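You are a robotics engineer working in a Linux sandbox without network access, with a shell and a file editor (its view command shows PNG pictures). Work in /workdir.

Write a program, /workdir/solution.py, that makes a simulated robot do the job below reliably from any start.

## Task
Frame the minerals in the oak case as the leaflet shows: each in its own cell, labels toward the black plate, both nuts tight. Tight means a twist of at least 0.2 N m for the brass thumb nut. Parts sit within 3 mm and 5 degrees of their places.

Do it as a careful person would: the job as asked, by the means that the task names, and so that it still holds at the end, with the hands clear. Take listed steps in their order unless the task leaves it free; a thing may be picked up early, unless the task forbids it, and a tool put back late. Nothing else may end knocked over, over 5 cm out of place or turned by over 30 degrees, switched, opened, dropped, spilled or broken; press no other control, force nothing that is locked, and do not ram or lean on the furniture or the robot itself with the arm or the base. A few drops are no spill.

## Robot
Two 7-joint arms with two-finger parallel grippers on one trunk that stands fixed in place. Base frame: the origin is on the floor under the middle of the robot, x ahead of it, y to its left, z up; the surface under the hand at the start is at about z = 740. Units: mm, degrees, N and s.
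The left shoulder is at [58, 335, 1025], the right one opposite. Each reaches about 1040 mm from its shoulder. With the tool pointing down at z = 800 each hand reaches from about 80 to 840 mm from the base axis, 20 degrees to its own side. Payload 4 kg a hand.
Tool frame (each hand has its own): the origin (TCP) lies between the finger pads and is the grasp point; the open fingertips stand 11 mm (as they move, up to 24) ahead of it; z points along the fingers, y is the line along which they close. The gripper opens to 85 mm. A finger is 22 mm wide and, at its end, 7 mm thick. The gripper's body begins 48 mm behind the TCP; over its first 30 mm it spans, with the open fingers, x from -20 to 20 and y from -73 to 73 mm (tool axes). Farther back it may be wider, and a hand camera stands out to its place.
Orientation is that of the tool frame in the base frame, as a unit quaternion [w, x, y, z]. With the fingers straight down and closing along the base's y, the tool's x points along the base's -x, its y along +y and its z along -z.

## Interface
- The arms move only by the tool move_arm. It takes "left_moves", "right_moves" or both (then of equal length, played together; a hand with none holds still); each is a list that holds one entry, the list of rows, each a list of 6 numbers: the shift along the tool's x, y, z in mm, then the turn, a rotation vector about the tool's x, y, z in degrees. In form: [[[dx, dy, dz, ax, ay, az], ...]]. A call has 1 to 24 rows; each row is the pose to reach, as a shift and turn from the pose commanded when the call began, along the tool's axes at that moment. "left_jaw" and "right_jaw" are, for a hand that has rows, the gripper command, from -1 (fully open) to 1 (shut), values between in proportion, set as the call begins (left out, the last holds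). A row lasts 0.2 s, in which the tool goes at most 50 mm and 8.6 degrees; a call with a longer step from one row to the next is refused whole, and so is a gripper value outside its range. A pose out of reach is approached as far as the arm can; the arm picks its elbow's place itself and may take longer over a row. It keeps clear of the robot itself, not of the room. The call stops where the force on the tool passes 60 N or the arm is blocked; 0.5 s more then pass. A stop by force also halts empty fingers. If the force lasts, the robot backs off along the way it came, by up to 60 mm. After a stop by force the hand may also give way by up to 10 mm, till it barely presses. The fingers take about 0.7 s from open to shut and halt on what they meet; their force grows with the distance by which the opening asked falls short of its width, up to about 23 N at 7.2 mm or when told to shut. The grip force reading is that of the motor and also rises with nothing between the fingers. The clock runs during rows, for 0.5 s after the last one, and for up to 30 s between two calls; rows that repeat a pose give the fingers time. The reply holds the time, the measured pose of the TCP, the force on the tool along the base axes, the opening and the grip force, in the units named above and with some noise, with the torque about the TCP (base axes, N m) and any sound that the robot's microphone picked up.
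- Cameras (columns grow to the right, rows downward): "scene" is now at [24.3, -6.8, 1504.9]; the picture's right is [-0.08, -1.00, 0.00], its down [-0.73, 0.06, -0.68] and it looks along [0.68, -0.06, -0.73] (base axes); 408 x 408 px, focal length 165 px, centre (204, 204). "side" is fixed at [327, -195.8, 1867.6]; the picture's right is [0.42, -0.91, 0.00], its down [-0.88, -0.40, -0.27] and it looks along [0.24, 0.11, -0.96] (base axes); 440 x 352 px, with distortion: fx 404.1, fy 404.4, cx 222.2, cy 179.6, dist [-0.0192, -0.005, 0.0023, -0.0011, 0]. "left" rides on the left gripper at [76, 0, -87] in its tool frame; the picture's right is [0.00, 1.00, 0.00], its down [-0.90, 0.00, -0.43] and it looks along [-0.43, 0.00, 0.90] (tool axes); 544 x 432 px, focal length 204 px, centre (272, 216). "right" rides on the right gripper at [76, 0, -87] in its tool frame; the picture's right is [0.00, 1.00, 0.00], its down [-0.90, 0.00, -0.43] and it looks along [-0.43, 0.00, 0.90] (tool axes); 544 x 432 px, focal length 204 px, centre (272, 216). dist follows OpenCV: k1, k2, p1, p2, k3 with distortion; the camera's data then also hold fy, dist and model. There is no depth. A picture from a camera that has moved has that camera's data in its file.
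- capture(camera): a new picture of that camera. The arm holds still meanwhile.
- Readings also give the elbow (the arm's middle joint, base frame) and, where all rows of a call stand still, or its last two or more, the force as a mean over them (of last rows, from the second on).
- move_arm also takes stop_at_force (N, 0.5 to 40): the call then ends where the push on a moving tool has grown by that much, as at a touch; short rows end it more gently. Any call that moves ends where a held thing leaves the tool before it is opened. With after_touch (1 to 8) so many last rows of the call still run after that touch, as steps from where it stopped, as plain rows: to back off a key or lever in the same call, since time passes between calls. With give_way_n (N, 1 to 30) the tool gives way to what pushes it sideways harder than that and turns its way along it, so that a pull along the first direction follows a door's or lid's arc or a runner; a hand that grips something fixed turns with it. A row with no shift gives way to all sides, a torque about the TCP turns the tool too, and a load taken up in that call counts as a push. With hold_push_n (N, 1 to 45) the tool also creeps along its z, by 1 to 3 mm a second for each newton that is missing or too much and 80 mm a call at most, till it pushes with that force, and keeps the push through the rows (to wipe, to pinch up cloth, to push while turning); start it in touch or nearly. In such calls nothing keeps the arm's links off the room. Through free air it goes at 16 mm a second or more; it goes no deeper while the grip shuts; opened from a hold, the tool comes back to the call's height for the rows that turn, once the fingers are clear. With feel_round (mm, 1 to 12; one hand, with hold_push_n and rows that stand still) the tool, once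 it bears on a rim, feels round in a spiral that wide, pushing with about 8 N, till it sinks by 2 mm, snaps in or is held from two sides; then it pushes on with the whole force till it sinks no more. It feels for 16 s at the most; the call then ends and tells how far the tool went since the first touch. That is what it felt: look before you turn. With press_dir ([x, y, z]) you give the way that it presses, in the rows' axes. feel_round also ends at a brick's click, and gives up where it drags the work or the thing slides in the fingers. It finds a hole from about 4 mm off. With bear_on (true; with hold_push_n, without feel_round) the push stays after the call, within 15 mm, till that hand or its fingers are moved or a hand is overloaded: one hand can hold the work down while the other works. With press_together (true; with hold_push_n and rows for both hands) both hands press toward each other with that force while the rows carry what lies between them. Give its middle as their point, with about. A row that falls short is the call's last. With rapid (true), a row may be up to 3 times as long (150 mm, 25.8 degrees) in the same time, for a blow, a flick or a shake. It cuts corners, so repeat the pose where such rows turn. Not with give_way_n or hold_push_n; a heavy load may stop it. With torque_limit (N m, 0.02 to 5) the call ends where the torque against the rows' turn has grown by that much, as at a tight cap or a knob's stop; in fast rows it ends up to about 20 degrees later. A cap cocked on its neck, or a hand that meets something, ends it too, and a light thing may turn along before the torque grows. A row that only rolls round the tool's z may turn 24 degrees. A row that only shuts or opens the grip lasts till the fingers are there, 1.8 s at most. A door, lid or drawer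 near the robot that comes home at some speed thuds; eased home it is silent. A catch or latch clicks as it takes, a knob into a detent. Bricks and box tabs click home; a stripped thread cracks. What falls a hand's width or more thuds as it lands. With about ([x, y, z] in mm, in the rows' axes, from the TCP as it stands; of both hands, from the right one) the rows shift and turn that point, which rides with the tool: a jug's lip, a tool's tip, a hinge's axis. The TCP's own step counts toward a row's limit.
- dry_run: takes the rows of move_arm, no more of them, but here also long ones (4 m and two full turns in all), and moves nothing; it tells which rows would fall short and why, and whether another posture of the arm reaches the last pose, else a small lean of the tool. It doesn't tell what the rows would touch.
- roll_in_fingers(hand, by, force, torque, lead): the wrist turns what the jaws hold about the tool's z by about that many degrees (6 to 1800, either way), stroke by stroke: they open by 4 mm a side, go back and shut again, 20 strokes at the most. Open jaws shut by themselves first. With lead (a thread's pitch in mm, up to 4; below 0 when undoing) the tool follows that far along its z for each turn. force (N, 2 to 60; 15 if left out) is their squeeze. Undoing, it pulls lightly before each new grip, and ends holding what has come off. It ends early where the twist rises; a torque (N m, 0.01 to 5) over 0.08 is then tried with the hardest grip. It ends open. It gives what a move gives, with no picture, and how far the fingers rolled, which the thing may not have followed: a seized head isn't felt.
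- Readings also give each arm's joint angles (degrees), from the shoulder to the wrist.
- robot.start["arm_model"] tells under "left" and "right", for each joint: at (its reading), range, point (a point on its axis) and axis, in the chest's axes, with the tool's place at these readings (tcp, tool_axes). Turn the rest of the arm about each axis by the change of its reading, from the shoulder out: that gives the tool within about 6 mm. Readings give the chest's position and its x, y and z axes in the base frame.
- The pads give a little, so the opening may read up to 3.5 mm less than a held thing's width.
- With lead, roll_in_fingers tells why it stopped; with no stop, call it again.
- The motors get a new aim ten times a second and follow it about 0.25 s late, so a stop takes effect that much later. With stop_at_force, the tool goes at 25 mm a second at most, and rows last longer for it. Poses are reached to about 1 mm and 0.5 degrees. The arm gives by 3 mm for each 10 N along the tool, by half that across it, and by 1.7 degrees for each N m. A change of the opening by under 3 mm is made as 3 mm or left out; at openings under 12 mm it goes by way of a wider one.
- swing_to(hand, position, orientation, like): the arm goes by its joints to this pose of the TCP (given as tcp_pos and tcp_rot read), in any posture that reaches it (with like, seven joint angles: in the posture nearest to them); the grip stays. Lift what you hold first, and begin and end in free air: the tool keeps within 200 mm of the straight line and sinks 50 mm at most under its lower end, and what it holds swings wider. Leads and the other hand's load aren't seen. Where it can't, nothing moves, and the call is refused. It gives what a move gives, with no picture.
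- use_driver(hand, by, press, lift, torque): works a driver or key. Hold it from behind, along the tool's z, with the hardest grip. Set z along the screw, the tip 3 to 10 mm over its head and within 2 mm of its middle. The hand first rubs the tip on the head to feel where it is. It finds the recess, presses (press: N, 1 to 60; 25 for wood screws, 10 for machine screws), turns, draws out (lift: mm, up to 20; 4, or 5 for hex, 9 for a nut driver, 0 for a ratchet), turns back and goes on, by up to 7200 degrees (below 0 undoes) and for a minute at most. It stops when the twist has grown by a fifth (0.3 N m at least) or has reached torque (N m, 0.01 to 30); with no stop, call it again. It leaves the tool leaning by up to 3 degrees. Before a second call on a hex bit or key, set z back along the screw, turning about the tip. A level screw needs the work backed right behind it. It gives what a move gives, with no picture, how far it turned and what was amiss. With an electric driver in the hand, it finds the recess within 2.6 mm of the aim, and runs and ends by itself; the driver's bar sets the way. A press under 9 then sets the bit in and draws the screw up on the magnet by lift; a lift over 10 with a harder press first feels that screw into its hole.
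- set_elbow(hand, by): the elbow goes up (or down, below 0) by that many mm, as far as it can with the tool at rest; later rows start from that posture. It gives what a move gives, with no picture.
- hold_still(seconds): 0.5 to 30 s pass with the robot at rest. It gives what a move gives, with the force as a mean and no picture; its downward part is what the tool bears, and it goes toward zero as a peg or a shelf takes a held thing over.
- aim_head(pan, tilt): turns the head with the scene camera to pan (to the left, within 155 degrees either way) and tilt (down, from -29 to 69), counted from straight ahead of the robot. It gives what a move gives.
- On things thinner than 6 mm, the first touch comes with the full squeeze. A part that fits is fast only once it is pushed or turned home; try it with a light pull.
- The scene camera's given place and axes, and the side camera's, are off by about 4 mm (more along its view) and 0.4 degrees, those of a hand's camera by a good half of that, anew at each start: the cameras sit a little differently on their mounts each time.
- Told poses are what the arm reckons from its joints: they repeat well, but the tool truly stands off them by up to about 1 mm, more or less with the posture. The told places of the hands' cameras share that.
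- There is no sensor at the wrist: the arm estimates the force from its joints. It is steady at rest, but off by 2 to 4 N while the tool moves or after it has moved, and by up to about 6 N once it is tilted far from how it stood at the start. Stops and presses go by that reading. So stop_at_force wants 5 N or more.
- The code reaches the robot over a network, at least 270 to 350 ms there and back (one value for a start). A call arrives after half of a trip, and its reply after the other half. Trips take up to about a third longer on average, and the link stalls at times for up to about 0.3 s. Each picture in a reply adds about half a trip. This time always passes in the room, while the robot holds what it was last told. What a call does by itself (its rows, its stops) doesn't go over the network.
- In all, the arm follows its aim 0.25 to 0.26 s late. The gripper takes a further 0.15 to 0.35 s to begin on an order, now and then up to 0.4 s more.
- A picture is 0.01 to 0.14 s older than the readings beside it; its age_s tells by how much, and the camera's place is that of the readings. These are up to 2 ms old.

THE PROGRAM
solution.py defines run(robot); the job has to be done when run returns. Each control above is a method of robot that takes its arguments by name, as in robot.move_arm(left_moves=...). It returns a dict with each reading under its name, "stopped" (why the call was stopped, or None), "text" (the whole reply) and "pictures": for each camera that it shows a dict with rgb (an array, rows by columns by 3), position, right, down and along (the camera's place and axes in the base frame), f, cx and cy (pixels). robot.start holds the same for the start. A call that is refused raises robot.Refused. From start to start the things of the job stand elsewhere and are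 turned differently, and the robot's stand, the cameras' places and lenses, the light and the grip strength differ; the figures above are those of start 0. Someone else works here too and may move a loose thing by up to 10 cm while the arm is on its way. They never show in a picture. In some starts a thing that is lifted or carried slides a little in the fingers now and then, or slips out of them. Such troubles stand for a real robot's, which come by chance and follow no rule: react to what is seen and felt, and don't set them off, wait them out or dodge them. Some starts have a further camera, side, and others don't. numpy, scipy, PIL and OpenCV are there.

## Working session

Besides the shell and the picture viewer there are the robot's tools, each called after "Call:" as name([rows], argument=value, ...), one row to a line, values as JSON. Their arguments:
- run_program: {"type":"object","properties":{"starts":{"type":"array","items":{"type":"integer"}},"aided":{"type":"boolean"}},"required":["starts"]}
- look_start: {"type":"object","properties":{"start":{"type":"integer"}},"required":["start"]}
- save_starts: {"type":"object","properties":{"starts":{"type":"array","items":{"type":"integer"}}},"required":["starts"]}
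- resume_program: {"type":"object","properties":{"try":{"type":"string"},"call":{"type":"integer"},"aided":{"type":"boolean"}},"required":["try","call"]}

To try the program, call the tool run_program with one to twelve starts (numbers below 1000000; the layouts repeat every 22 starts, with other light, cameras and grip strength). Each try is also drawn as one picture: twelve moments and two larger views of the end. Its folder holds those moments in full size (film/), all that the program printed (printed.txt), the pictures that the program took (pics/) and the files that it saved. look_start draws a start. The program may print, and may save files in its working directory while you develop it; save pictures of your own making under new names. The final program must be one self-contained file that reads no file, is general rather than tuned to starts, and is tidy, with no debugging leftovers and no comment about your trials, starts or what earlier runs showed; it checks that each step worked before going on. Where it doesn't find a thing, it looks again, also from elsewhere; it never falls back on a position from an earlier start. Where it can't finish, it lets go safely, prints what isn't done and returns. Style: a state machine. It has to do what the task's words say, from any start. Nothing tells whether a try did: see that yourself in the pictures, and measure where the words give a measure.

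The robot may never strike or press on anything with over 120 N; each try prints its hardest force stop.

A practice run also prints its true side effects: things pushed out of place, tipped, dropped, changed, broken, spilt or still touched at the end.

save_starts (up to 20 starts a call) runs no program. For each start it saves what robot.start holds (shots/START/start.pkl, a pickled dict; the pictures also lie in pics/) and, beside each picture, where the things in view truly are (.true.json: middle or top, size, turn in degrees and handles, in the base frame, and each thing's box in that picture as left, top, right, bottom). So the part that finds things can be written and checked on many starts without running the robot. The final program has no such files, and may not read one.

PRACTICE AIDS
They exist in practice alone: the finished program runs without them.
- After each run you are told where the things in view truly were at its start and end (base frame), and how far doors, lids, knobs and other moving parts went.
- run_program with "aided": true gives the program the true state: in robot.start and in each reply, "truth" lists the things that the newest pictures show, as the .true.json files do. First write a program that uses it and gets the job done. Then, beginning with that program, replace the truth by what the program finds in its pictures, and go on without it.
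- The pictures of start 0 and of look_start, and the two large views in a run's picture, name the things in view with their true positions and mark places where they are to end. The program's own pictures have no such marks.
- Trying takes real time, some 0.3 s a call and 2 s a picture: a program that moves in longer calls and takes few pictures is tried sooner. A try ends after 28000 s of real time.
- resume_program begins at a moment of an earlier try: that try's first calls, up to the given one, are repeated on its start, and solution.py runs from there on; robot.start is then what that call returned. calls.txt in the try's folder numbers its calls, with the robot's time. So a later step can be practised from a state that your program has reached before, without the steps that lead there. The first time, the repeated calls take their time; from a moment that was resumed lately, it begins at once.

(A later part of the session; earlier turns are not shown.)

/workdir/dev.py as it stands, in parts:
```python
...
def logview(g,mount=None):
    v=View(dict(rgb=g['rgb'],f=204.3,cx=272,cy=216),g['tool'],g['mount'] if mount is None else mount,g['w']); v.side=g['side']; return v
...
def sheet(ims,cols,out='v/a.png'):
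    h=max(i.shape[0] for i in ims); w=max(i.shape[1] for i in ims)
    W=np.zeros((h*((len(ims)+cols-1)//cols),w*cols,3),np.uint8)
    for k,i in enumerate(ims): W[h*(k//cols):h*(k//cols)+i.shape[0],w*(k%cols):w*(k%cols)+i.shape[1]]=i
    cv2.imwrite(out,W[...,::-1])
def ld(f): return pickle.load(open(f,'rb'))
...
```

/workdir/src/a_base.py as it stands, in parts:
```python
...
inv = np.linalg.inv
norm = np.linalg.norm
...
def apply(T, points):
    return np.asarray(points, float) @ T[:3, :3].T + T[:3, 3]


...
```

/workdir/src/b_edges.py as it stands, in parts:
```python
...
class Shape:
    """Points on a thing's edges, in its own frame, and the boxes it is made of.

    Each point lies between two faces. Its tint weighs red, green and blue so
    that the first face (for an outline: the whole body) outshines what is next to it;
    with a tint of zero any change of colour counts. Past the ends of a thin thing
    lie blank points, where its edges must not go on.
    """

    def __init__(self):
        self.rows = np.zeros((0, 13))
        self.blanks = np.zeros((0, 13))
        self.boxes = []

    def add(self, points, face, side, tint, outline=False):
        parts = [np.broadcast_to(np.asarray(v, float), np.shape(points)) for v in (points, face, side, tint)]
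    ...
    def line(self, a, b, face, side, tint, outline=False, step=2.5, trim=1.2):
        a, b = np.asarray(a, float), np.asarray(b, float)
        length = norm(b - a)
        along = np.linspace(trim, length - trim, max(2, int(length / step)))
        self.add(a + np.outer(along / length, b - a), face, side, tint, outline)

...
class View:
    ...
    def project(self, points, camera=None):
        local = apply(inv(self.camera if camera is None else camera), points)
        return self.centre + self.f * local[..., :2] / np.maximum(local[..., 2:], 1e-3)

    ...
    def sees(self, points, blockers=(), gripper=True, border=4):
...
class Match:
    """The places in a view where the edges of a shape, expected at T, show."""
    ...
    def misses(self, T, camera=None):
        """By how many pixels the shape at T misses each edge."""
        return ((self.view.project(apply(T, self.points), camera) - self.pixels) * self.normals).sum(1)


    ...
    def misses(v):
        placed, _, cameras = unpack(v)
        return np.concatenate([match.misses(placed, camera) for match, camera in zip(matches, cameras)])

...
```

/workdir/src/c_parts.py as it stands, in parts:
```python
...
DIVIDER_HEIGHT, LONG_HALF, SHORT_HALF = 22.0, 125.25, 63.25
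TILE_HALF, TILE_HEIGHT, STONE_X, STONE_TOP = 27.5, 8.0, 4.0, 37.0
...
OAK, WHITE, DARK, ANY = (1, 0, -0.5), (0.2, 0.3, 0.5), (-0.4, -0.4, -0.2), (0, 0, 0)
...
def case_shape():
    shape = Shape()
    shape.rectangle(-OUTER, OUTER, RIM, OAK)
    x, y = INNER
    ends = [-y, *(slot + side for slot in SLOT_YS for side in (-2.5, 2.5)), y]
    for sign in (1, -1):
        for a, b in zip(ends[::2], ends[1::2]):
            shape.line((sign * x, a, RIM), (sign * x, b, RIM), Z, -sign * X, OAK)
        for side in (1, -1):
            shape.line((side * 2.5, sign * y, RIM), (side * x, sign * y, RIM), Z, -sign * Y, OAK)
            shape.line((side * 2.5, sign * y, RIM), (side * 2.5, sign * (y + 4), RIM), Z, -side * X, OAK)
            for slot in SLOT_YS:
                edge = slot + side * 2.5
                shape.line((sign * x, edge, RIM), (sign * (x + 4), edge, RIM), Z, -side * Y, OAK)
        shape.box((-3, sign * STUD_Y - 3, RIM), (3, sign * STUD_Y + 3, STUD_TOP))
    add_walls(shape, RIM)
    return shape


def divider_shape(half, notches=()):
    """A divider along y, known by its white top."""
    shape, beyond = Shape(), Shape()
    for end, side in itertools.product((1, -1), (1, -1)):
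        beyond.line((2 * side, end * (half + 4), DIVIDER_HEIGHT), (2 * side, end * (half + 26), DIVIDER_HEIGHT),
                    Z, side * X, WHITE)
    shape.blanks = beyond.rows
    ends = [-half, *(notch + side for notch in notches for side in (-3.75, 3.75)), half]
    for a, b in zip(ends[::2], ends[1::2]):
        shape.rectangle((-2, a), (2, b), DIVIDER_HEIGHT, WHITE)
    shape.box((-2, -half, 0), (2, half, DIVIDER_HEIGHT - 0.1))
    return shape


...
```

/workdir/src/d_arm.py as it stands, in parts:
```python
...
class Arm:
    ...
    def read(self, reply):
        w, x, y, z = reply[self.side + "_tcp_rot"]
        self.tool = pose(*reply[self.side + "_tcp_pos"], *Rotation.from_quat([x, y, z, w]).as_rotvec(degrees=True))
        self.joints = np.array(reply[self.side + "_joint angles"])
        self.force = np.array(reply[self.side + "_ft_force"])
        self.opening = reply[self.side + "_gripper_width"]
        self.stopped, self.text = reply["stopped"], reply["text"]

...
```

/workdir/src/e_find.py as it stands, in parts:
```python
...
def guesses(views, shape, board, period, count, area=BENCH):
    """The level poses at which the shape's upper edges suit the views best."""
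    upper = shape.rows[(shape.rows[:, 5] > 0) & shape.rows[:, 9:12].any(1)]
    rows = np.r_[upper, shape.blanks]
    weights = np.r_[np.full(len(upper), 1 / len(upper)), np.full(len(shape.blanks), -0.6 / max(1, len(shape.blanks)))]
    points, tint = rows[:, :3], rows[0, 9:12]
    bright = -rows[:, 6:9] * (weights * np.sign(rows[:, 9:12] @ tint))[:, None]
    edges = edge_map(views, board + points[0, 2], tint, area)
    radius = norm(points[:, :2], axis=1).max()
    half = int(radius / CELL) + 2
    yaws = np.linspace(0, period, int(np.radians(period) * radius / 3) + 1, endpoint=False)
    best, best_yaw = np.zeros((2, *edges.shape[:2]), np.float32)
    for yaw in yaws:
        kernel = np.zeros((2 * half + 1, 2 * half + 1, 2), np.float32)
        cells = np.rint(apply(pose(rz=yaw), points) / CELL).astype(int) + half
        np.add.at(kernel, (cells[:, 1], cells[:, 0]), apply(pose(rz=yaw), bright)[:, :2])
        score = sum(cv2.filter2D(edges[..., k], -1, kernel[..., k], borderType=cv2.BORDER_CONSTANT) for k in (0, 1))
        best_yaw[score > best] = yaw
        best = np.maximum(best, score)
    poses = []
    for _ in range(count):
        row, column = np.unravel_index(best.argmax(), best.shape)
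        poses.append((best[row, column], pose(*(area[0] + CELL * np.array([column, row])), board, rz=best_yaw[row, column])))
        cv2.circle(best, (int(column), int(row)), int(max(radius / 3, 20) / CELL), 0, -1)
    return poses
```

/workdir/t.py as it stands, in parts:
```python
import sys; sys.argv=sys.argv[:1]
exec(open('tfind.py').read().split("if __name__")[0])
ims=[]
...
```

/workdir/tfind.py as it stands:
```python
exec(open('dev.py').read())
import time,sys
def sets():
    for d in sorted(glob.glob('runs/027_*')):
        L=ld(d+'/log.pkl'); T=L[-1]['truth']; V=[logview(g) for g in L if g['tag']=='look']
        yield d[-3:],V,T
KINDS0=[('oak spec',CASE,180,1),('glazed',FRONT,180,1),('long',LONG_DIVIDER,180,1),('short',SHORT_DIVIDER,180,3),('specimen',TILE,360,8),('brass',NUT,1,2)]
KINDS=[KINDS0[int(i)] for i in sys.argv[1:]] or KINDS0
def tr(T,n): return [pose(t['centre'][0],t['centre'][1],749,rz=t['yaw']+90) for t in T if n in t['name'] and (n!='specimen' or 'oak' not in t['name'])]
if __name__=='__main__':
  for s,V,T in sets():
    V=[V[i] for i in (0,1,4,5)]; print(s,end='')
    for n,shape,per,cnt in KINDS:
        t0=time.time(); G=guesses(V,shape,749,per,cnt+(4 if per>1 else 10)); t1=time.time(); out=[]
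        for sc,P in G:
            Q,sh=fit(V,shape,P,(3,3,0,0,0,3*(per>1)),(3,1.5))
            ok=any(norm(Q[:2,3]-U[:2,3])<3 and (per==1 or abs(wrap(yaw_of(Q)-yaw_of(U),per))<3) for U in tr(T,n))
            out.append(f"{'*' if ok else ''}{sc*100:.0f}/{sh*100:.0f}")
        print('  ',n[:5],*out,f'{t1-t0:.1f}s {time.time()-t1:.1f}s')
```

View /workdir/v/a.png

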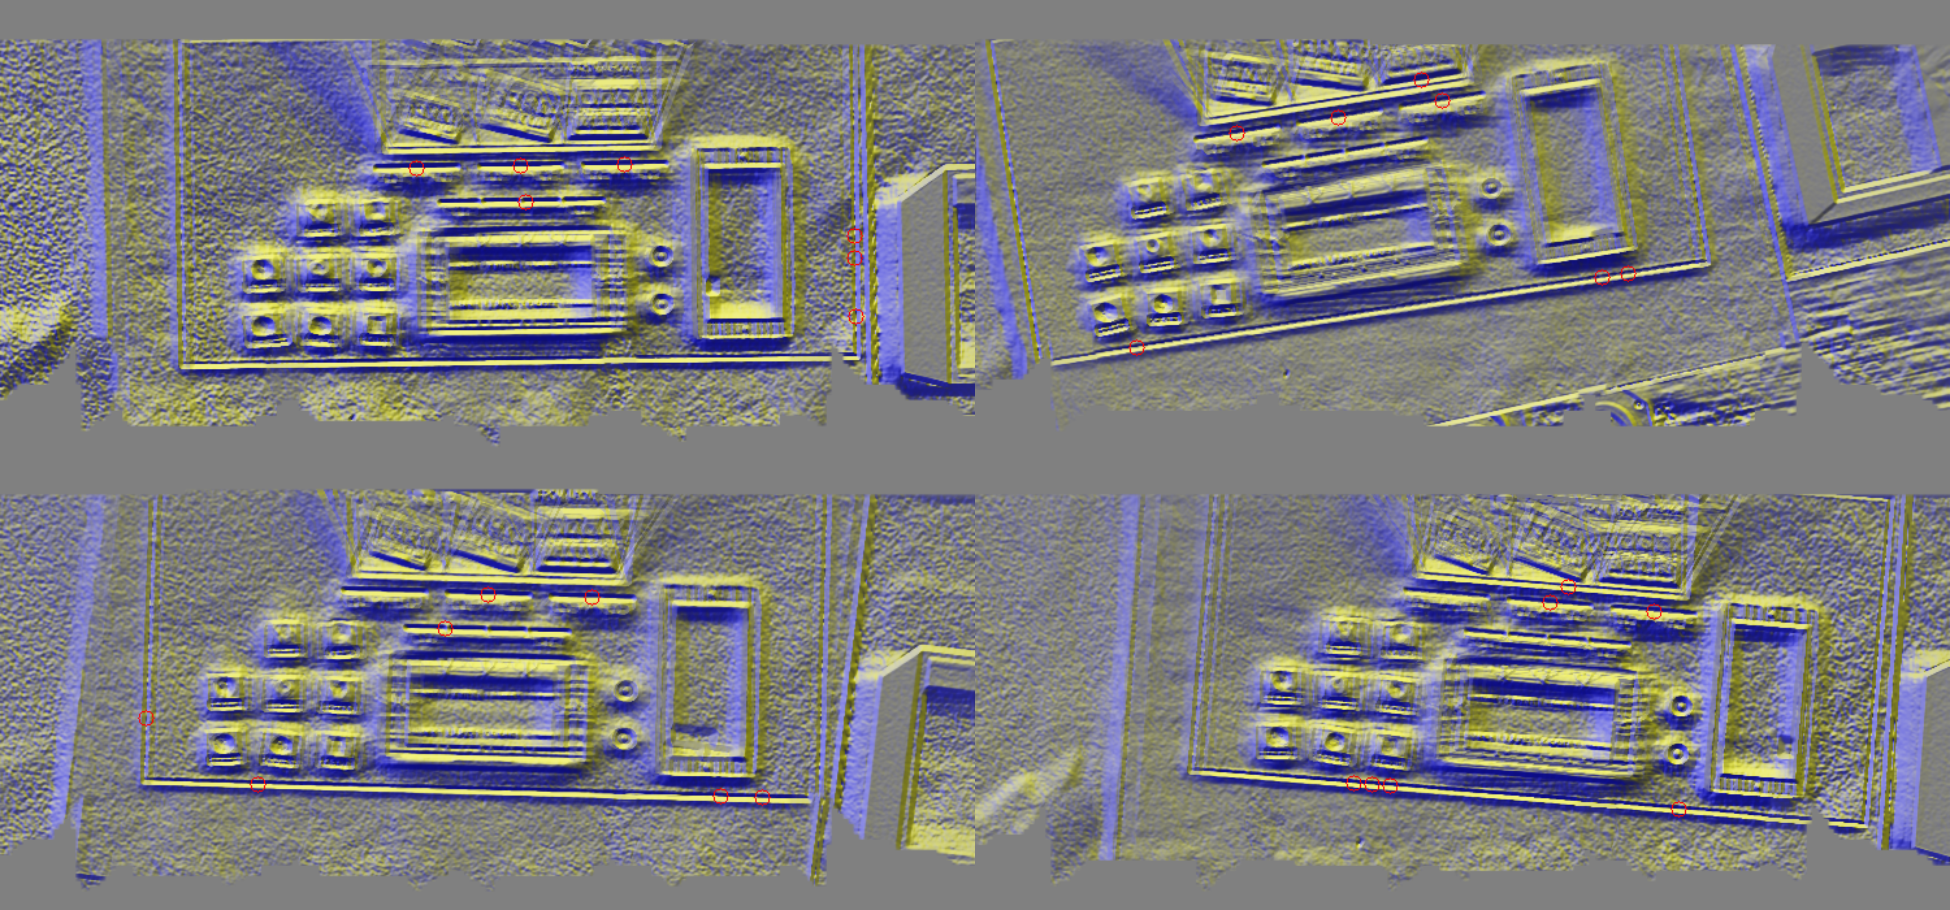

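```bash
cd /workdir; python3 - <<'E'
s=open('src/b_edges.py').read()
s=s.replace('''    with a tint of zero any change of colour counts. Past the ends of a thin thing
    lie blank points, where its edges must not go on.
''','''    with a tint of zero any change of colour counts. A thin thing also has a shape
    for what lies beyond its ends, where its edges must not go on.
''').replace("        self.blanks = np.zeros((0, 13))\n","        self.beyond = None\n")
open('src/b_edges.py','w').write(s)
s=open('src/c_parts.py').read()
s=s.replace('''    shape, beyond = Shape(), Shape()
    for end, side in itertools.product((1, -1), (1, -1)):
        beyond.line((2 * side, end * (half + 4), DIVIDER_HEIGHT), (2 * side, end * (half + 26), DIVIDER_HEIGHT),
                    Z, side * X, WHITE)
    shape.blanks = beyond.rows
''','''    shape = Shape()
    shape.beyond = Shape()
    for end, side in itertools.product((1, -1), (1, -1)):
        a, b = ((2 * side, end * (half + more), DIVIDER_HEIGHT) for more in (4, 26))
        shape.beyond.line(a, b, Z, side * X, WHITE)
''')
open('src/c_parts.py','w').write(s)
s=open('src/e_find.py').read()
s=s.replace('''    upper = shape.rows[(shape.rows[:, 5] > 0) & shape.rows[:, 9:12].any(1)]
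    rows = np.r_[upper, shape.blanks]
    weights = np.r_[np.full(len(upper), 1 / len(upper)), np.full(len(shape.blanks), -0.6 / max(1, len(shape.blanks)))]
''','''    rows = shape.rows[(shape.rows[:, 5] > 0) & shape.rows[:, 9:12].any(1)]
''').replace("(weights * np.sign(rows[:, 9:12] @ tint))[:, None]","np.sign(rows[:, 9:12] @ tint)[:, None] / len(rows)")
s+='''def agreement(views, shape, T):
    matches = [Match(view, shape, T, 1.5) for view in views]
    return sum((np.abs(m.misses(T)) < 0.7).sum() for m in matches) / max(1, sum(m.expected for m in matches))


'''
open('src/e_find.py','w').write(s)
s=open('tfind.py').read()
s=s.replace("(0,1,4,5)","eval(os.environ.get('VI','range(8)'))").replace("cnt+(4 if per>1 else 10)","cnt+12").replace("out.append(f\"{'*' if ok else ''}{sc*100:.0f}/{sh*100:.0f}\")","b=agreement(V,shape.beyond,Q) if shape.beyond else 0; out.append((sh-b/2+sc/2,f\"{'*' if ok else ''}{sc*100:.0f}/{sh*100:.0f}\"+(f'/{b*100:.0f}' if shape.beyond else '')))").replace("*out,","*[o[1] for o in sorted(out)[::-1][:cnt+4]],")
open('tfind.py','w').write(s)
E
python3 tfind.py 2 3 5
```

```text
110   long *89/87/3 78/93/48 74/86/62 82/70/54 68/82/66 3.3s 0.3s
   short *94/83/16 *96/80/15 *90/81/14 91/87/54 92/81/43 84/93/64 82/97/70 2.2s 0.3s
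   brass *92/91 *93/90 91/65 88/61 69/58 78/44 0.4s 0.2s
112   long *78/77/18 69/66/43 61/65/43 60/63/38 61/60/36 3.1s 0.4s
   short *86/75/9 *78/75/13 79/82/44 *80/62/11 78/79/69 75/68/49 76/76/70 2.2s 0.3s
   brass *89/91 *90/87 88/60 86/56 69/48 69/47 0.4s 0.2s
118   long *85/84/12 66/66/43 67/70/54 74/71/62 75/73/68 3.2s 0.4s
   short *94/88/5 *94/84/18 *95/80/12 90/83/43 89/81/55 77/79/41 74/71/48 2.2s 0.3s
   brass *93/94 *91/92 76/72 86/59 84/53 74/52 0.4s 0.2s
119   long *89/89/8 69/74/48 76/74/57 78/73/68 67/69/50 3.1s 0.4s
   short *91/86/8 *90/87/14 *82/87/12 86/88/51 84/86/50 73/74/42 74/74/45 2.2s 0.3s
   brass *90/95 *92/94 87/52 80/55 64/52 69/49 0.3s 0.2s
120   long *92/99/8 78/86/63 78/86/66 67/75/50 70/78/61 3.1s 0.4s
   short *94/100/8 *93/99/10 *95/100/16 91/97/53 90/97/62 86/96/92 88/98/100 2.2s 0.3s
   brass *95/100 *91/99 93/68 89/66 71/68 69/46 0.4s 0.2s
123   long *72/85/12 68/91/80 70/76/65 68/84/79 66/94/100 3.1s 0.3s
   short *87/89/14 *90/86/10 79/87/43 *80/68/9 83/85/51 83/78/45 76/93/80 2.2s 0.3s
   brass *90/92 *87/91 88/72 86/61 74/59 73/60 0.4s 0.2s
128   long *94/100/8 81/88/70 69/77/45 67/79/49 81/85/78 3.2s 0.3s
   short *93/99/7 *92/100/11 *93/100/16 84/96/50 87/97/59 85/96/84 86/97/89 2.2s 0.3s
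   brass *93/99 *90/100 92/69 88/69 76/53 69/53 0.4s 0.2s
131   long *93/99/16 66/90/25 69/82/58 79/87/81 68/77/51 3.2s 0.3s
   short *95/98/14 *94/98/17 *95/93/15 91/97/54 89/96/57 81/92/44 80/88/42 2.2s 0.3s
   brass *92/96 *88/96 88/67 89/62 71/61 70/58 0.4s 0.2s
```

```bash
cd /workdir; cat > t.py <<'E'
import sys; sys.argv=sys.argv[:1]
exec(open('tfind.py').read().split("if __name__")[0])
names=['amethyst','pyrite','malachite','rose','jasper','lapis','calcite','obsidian']
stone=np.array([(STONE_X+x,y,z) for x in(-6,0,6) for y in (-6,0,6) for z in (12,18,24)],float)
slab=np.array([(x,y,TILE_HEIGHT) for x in(-8,0,8,16,23) for y in (-22,22)]+[(23,y,8) for y in (-12,0,12)],float)
def col(v,P,pts):
    p=apply(P,pts); ok=v.sees(p)
    if ok.mean()<.9: return None
    return np.median(cv2.remap(v.rgb,v.project(p)[None].astype(np.float32),None,cv2.INTER_LINEAR)[0],axis=0)
rows=[]
for s,V,T in sets():
    for half in (V[:4],V[4:]):
        out=[]
        for n in names:
            P=tr(T,n)[0]; F=[]
            for v in half:
                a,b=col(v,P,stone),col(v,P,slab)
                if a is not None and b is not None: F.append(np.log((a+8)/(b+8)))
            if F:
                f=np.median(F,axis=0); out.append(f'{f.mean():5.2f}{f[0]-f[1]:5.2f}{f[2]-f[1]:5.2f}|')
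            else: out.append(' '*15+'|')
        print(s,*out)
E
python3 t.py
```

```text
110  0.19 0.37 0.51|  0.03 0.20-0.77| -0.29-0.62-0.37|  0.56 0.28-0.01| -0.09 0.83-0.14| -0.05-0.33 0.53|  0.71 0.03-0.08| -0.49 0.05-0.03|
110  0.35 0.41 0.49|  0.31 0.14-0.70| -0.20-0.70-0.35|  0.62 0.08 0.00| -0.04 0.79-0.13| -0.02-0.28 0.54|  0.56 0.04-0.06| -0.44 0.04-0.02|
112                | -0.28 0.21-0.72| -0.46-0.58-0.29|                | -0.53 0.77-0.21| -0.24-0.23 0.45|  0.45 0.05-0.07| -0.71 0.03-0.01|
112  0.37 0.42 0.56|  0.03 0.19-0.75| -0.33-0.71-0.32|  0.64 0.29 0.03| -0.07 0.76-0.12| -0.03-0.31 0.55|  0.67 0.00-0.04| -0.56 0.03 0.00|
118  0.05 0.38 0.56| -0.19 0.20-0.72| -0.40-0.58-0.30|  0.45 0.27 0.01| -0.14 0.72-0.13| -0.18-0.26 0.53|  0.61 0.04-0.06| -0.54 0.00 0.01|
118  0.27 0.32 0.50|  0.29 0.17-0.66| -0.33-0.74-0.35|  0.62 0.24 0.05| -0.13 0.79-0.11| -0.10-0.32 0.55|  0.65 0.02-0.05| -0.53 0.03-0.01|
119  0.23 0.28 0.53| -0.10 0.20-0.72| -0.25-0.72-0.32|  0.42 0.27 0.04| -0.08 0.81-0.14| -0.09-0.28 0.58|  0.71 0.05-0.05| -0.52 0.03 0.05|
119  0.30 0.40 0.58|  0.25 0.16-0.71| -0.27-0.77-0.36|  0.50 0.29 0.05| -0.06 0.75-0.16| -0.02-0.26 0.56|  0.59 0.04-0.07| -0.54 0.05 0.01|
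120  0.21 0.38 0.59| -0.10 0.19-0.72| -0.32-0.62-0.32|  0.48 0.28-0.01| -0.11 0.70-0.15| -0.05-0.25 0.52|  0.68 0.02-0.07| -0.57 0.03-0.01|
120  0.35 0.41 0.54| -0.22 0.22-0.70| -0.28-0.61-0.34|  0.57 0.29 0.02| -0.06 0.86-0.16|  0.09-0.27 0.50|  0.75 0.04-0.06| -0.48 0.03-0.01|
123  0.33 0.40 0.53| -0.11 0.20-0.72| -0.31-0.74-0.31|  0.57 0.25 0.02| -0.24 0.86-0.19| -0.08-0.32 0.59|  0.63 0.05-0.08| -0.51 0.03-0.02|
123  0.26 0.38 0.53|  0.64-0.06-0.36| -0.38-0.71-0.35|  0.64 0.24 0.02| -0.25 0.85-0.16| -0.12-0.28 0.60|  0.63 0.02-0.08| -0.60 0.06-0.02|
128  0.17 0.37 0.51|  0.02 0.18-0.76| -0.38-0.75-0.40|  0.39 0.27 0.02| -0.13 0.84-0.17| -0.22-0.28 0.55|  0.68 0.02-0.05| -0.63 0.02-0.01|
128  0.24 0.36 0.54|  0.14 0.17-0.72| -0.33-0.68-0.37|  0.60 0.20 0.04| -0.18 0.84-0.15| -0.08-0.29 0.58|  0.59 0.03-0.04| -0.58 0.03-0.02|
131  0.04 0.36 0.50| -0.14 0.21-0.74| -0.41-0.63-0.32|  0.44 0.28 0.01| -0.12 0.81-0.11| -0.11-0.26 0.50|  0.67 0.03-0.08| -0.52 0.05-0.01|
131  0.23 0.40 0.54|  0.17 0.14-0.64| -0.34-0.70-0.40|  0.63 0.26 0.01| -0.02 0.71-0.12| -0.11-0.27 0.56|  0.62 0.06-0.08| -0.46 0.05-0.03|
```

```bash
cd /workdir; cat > t.py <<'E'
import sys; sys.argv=sys.argv[:1]
exec(open('tfind.py').read().split("if __name__")[0])
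ims=[]
for s in ('110','128','112'):
    L=ld(f'runs/027_start{s}/log.pkl'); C=tr(L[-1]['truth'],'oak spec')[0]
    V=[logview(g) for g in L if g['tag'] in('cal','look')]
    g=np.stack(np.meshgrid([-74.],np.arange(150,-150,-.5),np.arange(50,-4,-.5),indexing='ij'),-1)[0].transpose(1,0,2)
    ang=[]
    for v in V:
        e=apply(inv(C),v.camera[:3,3])-(-74,0,23); ang.append(-e[0]/norm(e)*v.sees(apply(C,[(-74.5,0,23)]))[0])
    print(np.round(ang,2))
    for i in np.argsort(ang)[::-1][:3]:
        v=V[i]; ims.append(cv2.remap(v.rgb,v.project(apply(C,g)).astype(np.float32),None,cv2.INTER_CUBIC).clip(0,255).astype(np.uint8))
sheet(ims,3)
E
python3 t.py
```

```text
[-0.42 -0.33  0.   -0.04 -0.01 -0.33 -0.01  0.   -0.    0.15 -0.42 -0.3  -0.08 -0.12 -0.06 -0.32 -0.02 -0.   -0.3   0.15]
[-0.42 -0.33 -0.04 -0.09 -0.05 -0.33 -0.1  -0.19 -0.    0.11 -0.42 -0.33 -0.04 -0.08 -0.03 -0.32  0.    0.   -0.    0.12]
[-0.39 -0.3  -0.01 -0.06 -0.02 -0.22  0.26  0.   -0.01  0.4  -0.42 -0.33 -0.03 -0.06 -0.01 -0.32  0.2   0.06 -0.    0.39]
```

View /workdir/v/a.png

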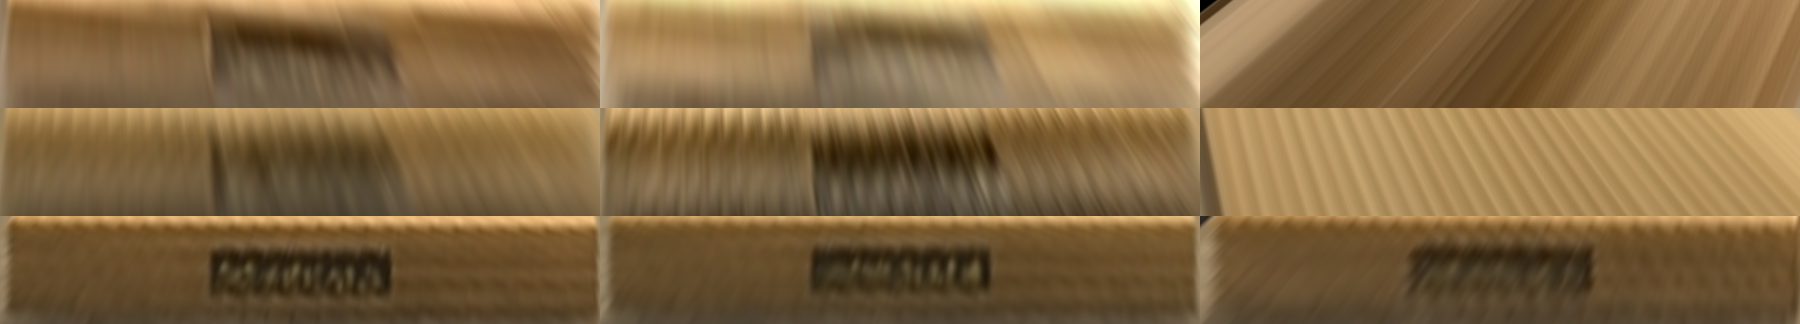

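```bash
cd /workdir; cat x2.py | cut -c1-250; grep -l "wiggle\|wig" runs/0*/solution.py | head; for d in $(grep -l "wig" runs/0*/solution.py | tail -1); do grep -n -i -A8 "wig" $d | cut -c1-220 | grep -v STATE | head -40; done
```

```text
def run(robot):
    robot,st=restore(robot); L,R,C=st['L'],st['R'],st['Cl']; L.read(robot.start); R.read(robot.start)
    P=st['things']['long divider1']
    H=hand_div(-1,8,15)
    print(L.chain.slack(P@H))
    held=pick_div(L,P,LONG_DIVIDER,H)
    goal=pose(z=FLOOR)
    L.move(up(L.tool,45)); L.swing(C@up(goal,70)@inv(held)); say(L,'over')
    L.move(C@up(goal,43)@inv(held),rest=3); say(L,'hover')
    C,held=servo(L,C,LONG_DIVIDER,held,goal,43,4)
    keep('hover',robot,L=L,R=R,C=C,held=held,Cr=st['Cr'],things=st['things'])
    for d in (8,16,21):
        L.move(up(L.tool,-d),step=3,stop_at_force=6); say(L,'down'); print('  at',six(inv(C@goal)@L.tool@held))
        shot(L,'in')
        if L.stopped: break
    L.jaws(14); say(L,'open'); L.move(up(L.tool,60),step=10,rest=2); v=shot(L,'after')
    C,s2=fit([v],CASE,C,(1,1,.4,0,0,.3)); Q,s1=fit([v],LONG_DIVIDER,C@goal,(1,1,3,1,0,.5),blockers=[(C,CASE.boxes)]); print('after',six(C),six(inv(C@goal)@Q),s1,s2)
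    keep('long',robot,L=L,R=R,C=C,Cr=st['Cr'],things=st['things'])
    savelog()
runs/014_start2/solution.py
546:            a.play(w); meas('wiggle')
547-        a.move(up(a.tool,12),step=4)
548-    savelog()
```

```bash
cd /workdir; ls; ls src; wc -l src/*; cat src/a_base.py src/b_edges.py
```

```text
cal0.pkl
cal5.pkl
dev.py
m1.py
m3h.py
mont.py
old
pics
reach.py
runs
s2cal.pkl
s2g.pkl
s2hover.pkl
s2j.pkl
s2long.pkl
s2n.pkl
shots
solution.py
src
start0
t.py
tfind.py
tiles2.pkl
tplan.py
truth.py
v
x1.py
x2.py
x3.py
x4.py
x5.py
xb.py
xlib.py
a_base.py
b_edges.py
c_parts.py
d_arm.py
e_find.py
f_plan.py
   78 src/a_base.py
  213 src/b_edges.py
   90 src/c_parts.py
  112 src/d_arm.py
   55 src/e_find.py
  100 src/f_plan.py
  648 total
import functools
import itertools
from collections import namedtuple

import cv2
import numpy as np
from scipy.optimize import linear_sum_assignment
from scipy.spatial.transform import Rotation

# ----------------------------------------------------------------------------
# Poses: 4 x 4 matrices, mm and degrees
# ----------------------------------------------------------------------------

X, Y, Z = np.eye(3)
inv = np.linalg.inv
norm = np.linalg.norm


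def pose(x=0.0, y=0.0, z=0.0, rx=0.0, ry=0.0, rz=0.0):
    """A shift and a rotation vector as a matrix."""
    T = np.eye(4)
    T[:3, :3] = Rotation.from_rotvec([rx, ry, rz], degrees=True).as_matrix()
    T[:3, 3] = x, y, z
    return T


def six(T):
    """The inverse of pose()."""
    return np.r_[T[:3, 3], Rotation.from_matrix(T[:3, :3]).as_rotvec(degrees=True)]


def apply(T, points):
    return np.asarray(points, float) @ T[:3, :3].T + T[:3, 3]


def yaw_of(T):
    return np.degrees(np.arctan2(T[1, 0], T[0, 0]))


def lean_of(T):
    """The angle between a frame's z axis and the vertical."""
    return np.degrees(np.arccos(np.clip(T[2, 2], -1, 1)))


def wrap(angle, period=360.0):
    return (angle + period / 2) % period - period / 2


def at_height(T, z):
    return pose(z=z - T[2, 3]) @ T


def raised(T, height):
    return pose(z=height) @ T


def frame(axes, origin):
    """The pose with the nearest true rotation to these x, y and z axes."""
    u, _, vt = np.linalg.svd(np.transpose(axes))
    T = pose(*origin)
    T[:3, :3] = u @ vt
    return T


def about(point, turn):
    """A turn (a rotation vector) about a point."""
    T = np.eye(4)
    T[:3, :3] = cv2.Rodrigues(np.radians(np.asarray(turn, float)))[0]
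    T[:3, 3] = point - T[:3, :3] @ point
    return T


def gap(A, B):
    """The distance and the angle between two poses."""
    step = six(inv(A) @ B)
    return norm(step[:3]), norm(step[3:])


# ----------------------------------------------------------------------------
# Fitting edge models to pictures
# ----------------------------------------------------------------------------

class Shape:
    """Points on a thing's edges, in its own frame, and the boxes it is made of.

    Each point lies between two faces. Its tint weighs red, green and blue so
    that the first face (for an outline: the whole body) outshines what is next to it;
    with a tint of zero any change of colour counts. A thin thing also has a shape
    for what lies beyond its ends, where its edges must not go on.
    """

    def __init__(self):
        self.rows = np.zeros((0, 13))
        self.beyond = None
        self.boxes = []

    def add(self, points, face, side, tint, outline=False):
        parts = [np.broadcast_to(np.asarray(v, float), np.shape(points)) for v in (points, face, side, tint)]
        self.rows = np.r_[self.rows, np.c_[np.hstack(parts), np.full(len(points), outline)]]

    def line(self, a, b, face, side, tint, outline=False, step=2.5, trim=1.2):
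        a, b = np.asarray(a, float), np.asarray(b, float)
        length = norm(b - a)
        along = np.linspace(trim, length - trim, max(2, int(length / step)))
        self.add(a + np.outer(along / length, b - a), face, side, tint, outline)

    def rectangle(self, low, high, z, tint, face=Z, hole=False, **how):
        (x0, y0), (x1, y1), out = low, high, -1 if hole else 1
        for a, b, side in (((x0, y0), (x1, y0), -Y), ((x0, y1), (x1, y1), Y),
                           ((x0, y0), (x0, y1), -X), ((x1, y0), (x1, y1), X)):
            self.line((*a, z), (*b, z), face, out * side, tint, **how)

    def circle(self, centre, radius, tint, face=Z, hole=False, outline=False, count=24):
        angles = np.arange(count) * 2 * np.pi / count
        out = np.c_[np.cos(angles), np.sin(angles), 0 * angles]
        self.add(centre + radius * out, face, -out if hole else out, tint, outline)

    def box(self, low, high):
        self.boxes.append((low, high))


def hidden(points, eye, T, boxes):
    """Which points lie behind one of the boxes (given in the frame T) as seen from the eye."""
    if not len(boxes):
        return np.zeros(len(points), bool)
    boxes, back = np.asarray(boxes, float), inv(T)
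    start = apply(back, points)[:, None]
    ray = apply(back, eye) - start
    ray[np.abs(ray) < 1e-9] = 1e-9
    a, b = (boxes[:, 0] - start) / ray, (boxes[:, 1] - start) / ray
    enter, leave = np.minimum(a, b).max(2), np.maximum(a, b).min(2)
    return ((enter < leave) & (leave > 0) & (enter < 1)).any(1)


class View:
    """A hand camera's picture with the poses of the camera and the tool."""

    def __init__(self, picture, tool, mount, opening):
        self.rgb = picture["rgb"].astype(np.float32)
        self.smooth = cv2.GaussianBlur(160 * (self.rgb / 160) ** 2.2, (0, 0), 0.7)
        self.f = picture["f"]
        self.centre = np.array([picture["cx"], picture["cy"]]) - 0.5
        self.tool, self.camera, self.opening = tool, tool @ mount, opening

    def project(self, points, camera=None):
        local = apply(inv(self.camera if camera is None else camera), points)
        return self.centre + self.f * local[..., :2] / np.maximum(local[..., 2:], 1e-3)

    def colours(self, pixels):
        """The picture at pixel places of the shape (n, m, 2)."""
        return cv2.remap(self.smooth, pixels.astype(np.float32), None, cv2.INTER_CUBIC,
                         borderMode=cv2.BORDER_REPLICATE)

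    def sees(self, points, blockers=(), gripper=True, border=4):
        pixels, size = self.project(points), np.array(self.rgb.shape[1::-1])
        seen = ((pixels > border) & (pixels < size - 1 - border)).all(1)
        if gripper:
            blockers = [*blockers, (self.tool, gripper_boxes(self.opening, margin=2.5))]
        for T, boxes in blockers:
            seen &= ~hidden(points, self.camera[:3, 3], T, boxes)
        return seen


class Match:
    """The places in a view where the edges of a shape, expected at T, show."""

    def __init__(self, view, shape, T, reach, blockers=(), gripper=True):
        rows, eye = shape.rows, apply(inv(T), view.camera[:3, 3])
        points, face, side = rows[:, :3], rows[:, 3:6], rows[:, 6:9]
        outline = rows[:, 12] > 0
        sight = (eye - points) / norm(eye - points, axis=1, keepdims=True)
        first, second = (face * sight).sum(1), (side * sight).sum(1)
        use = np.where(outline, first * second < 0, first > 0.15)
        use &= view.sees(apply(T, points + 0.3 * (face + side)), [*blockers, (T, shape.boxes)], gripper)
        self.view, self.expected = view, int(use.sum())
        self.index, self.points = np.flatnonzero(use), points[use]
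        self.pixels = self.normals = np.zeros((0, 2))
        if not self.expected:
            return
        inward = -(side + face * outline[:, None])[use]
        pixels = view.project(apply(T, self.points))
        along = view.project(apply(T, self.points + 0.1 * np.cross(face, side)[use])) - pixels
        along /= norm(along, axis=1, keepdims=True) + 1e-12
        normals = along[:, ::-1] * [1, -1]
        normals *= np.sign(((view.project(apply(T, self.points + 0.1 * inward)) - pixels) * normals).sum(1))[:, None]
        steps = np.arange(-reach - 1, reach + 1.01, 0.5)
        lines = pixels[:, None] + steps[:, None] * normals[:, None]
        colour = sum(view.colours(lines + k * along[:, None]) for k in (-1, 0, 1)) / 3
        change, tints = colour[:, 2:] - colour[:, :-2], rows[use, None, 9:12]
        slope = np.where(tints.any(2), (change * tints).sum(2), 0.6 * norm(change, axis=2))
        left, middle, right = slope[:, :-2], slope[:, 1:-1], slope[:, 2:]
        peaks = np.where((middle >= left) & (middle > right), middle, 0)
        best = (peaks / (1 + 0.5 * (steps[2:-2] / reach) ** 2)).argmax(1)
        pick = np.arange(len(best)), best
        offset = steps[2:-2][best] + 0.25 * (left[pick] - right[pick]) / np.minimum(
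            left[pick] - 2 * middle[pick] + right[pick], -1e-6)
        found = peaks[pick] > FAINTEST_EDGE
        self.index, self.points, self.normals = self.index[found], self.points[found], normals[found]
        self.pixels = (pixels + offset[:, None] * normals)[found]

    def misses(self, T, camera=None):
        """By how many pixels the shape at T misses each edge."""
        return ((self.view.project(apply(T, self.points), camera) - self.pixels) * self.normals).sum(1)


def solve(misses, prior, start, scale):
    """Robust least squares of pixel misses and a weighted prior, by Gauss-Newton steps."""
    value = np.array(start, float)
    for _ in range(5):
        miss, held = misses(value), prior(value)
        nudges = value + 1e-3 * np.eye(len(value))
        weight = 1 / (1 + (miss / scale) ** 2) / EDGE_NOISE
        slopes = np.array([np.r_[(misses(v) - miss) * weight, prior(v) - held] for v in nudges]).T * 1e3
        step = np.linalg.lstsq(slopes, -np.r_[miss * weight, held], rcond=None)[0]
        value += step
        if np.abs(step).max() < 0.01:
            break
    return value


def fit(views, shape, T, spread, reaches=(5, 3, 1.5), blockers=()):
    """Refines the pose T; spread tells how far off its six coordinates may be.

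    Returns the pose and the share of the expected edge points that agree with it.
    """
    spread = np.asarray(spread, float)
    basis = np.eye(6)[spread > 0]
    value = np.zeros(len(basis))

    def placed(v):
        return T @ pose(*v @ basis)

    for reach in reaches:
        matches = [Match(view, shape, placed(value), reach, blockers) for view in views]
        if sum(len(m.points) for m in matches) < 12:
            return T, 0.0
        value = solve(lambda v: np.concatenate([m.misses(placed(v)) for m in matches]),
                      lambda v: v / spread[spread > 0], value, 0.4 * reach)
    agree = sum((np.abs(m.misses(placed(value))) < 0.7).sum() for m in matches)
    return placed(value), agree / sum(m.expected for m in matches)


FAINTEST_EDGE = 2.5
EDGE_NOISE = 0.6


def fingertip(opening):
    """How far the fingertips stand ahead of the TCP."""
    return np.sqrt(57.5 ** 2 - (opening / 2 - 5.7) ** 2) - 33.0


def gripper_boxes(opening, margin=0.0):
    """The palm, the fingers and their links, in the tool frame."""
    tip, half_gap = fingertip(opening), opening / 2
    boxes = [((-38, -38, -140), (38, 38, -62)), ((-22, -25, -62), (22, 25, -50))]
    for half, near, far, bottom, top in ((11, 0, 7, 0, 38), (11, 0, 13, 6, 38), (14, 0, 20, 38, 50),
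                                         (14, 0, 33, 44, 60), (20, -0.5 * half_gap, 45, 55, 75),
                                         (20, -half_gap, 58, 68, 110)):
        for sign in (1, -1):
            ys = sorted((sign * (half_gap + near), sign * min(half_gap + far, 76)))
            boxes.append(((-half, ys[0], tip - top), (half, ys[1], tip - bottom)))
    return np.array(boxes, float) + np.array([-margin, margin])[:, None]


def calibrate(views, told_mount, shape, T):
    """Finds the camera's true mount and the pose of a level thing from views from several sides.

    The unknowns are the thing's place and yaw, the mount's error, and a small error of the arm in each view.
    """
    spread = np.r_[10, 10, 10, 5, [2.5] * 3, [0.3] * 3, np.tile([0.25] * 3 + [0.04] * 3, len(views))]
    value = np.zeros(len(spread))

    def unpack(v):
        mount = told_mount @ pose(*v[4:10])
        cameras = [view.tool @ pose(*error) @ mount for view, error in zip(views, v[10:].reshape(-1, 6))]
        return T @ pose(*v[:3], rz=v[3]), mount, cameras

    def misses(v):
        placed, _, cameras = unpack(v)
        return np.concatenate([match.misses(placed, camera) for match, camera in zip(matches, cameras)])

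    for reach in (8, 5, 3, 1.5):
        placed, _, cameras = unpack(value)
        for view, camera in zip(views, cameras):
            view.camera = camera
        matches = [Match(view, shape, placed, reach) for view in views]
        value = solve(misses, lambda v: v / spread, value, 0.4 * reach)
    share = (np.abs(misses(value)) < 0.7).sum() / max(1, sum(match.expected for match in matches))
    return *unpack(value)[:2], share
```

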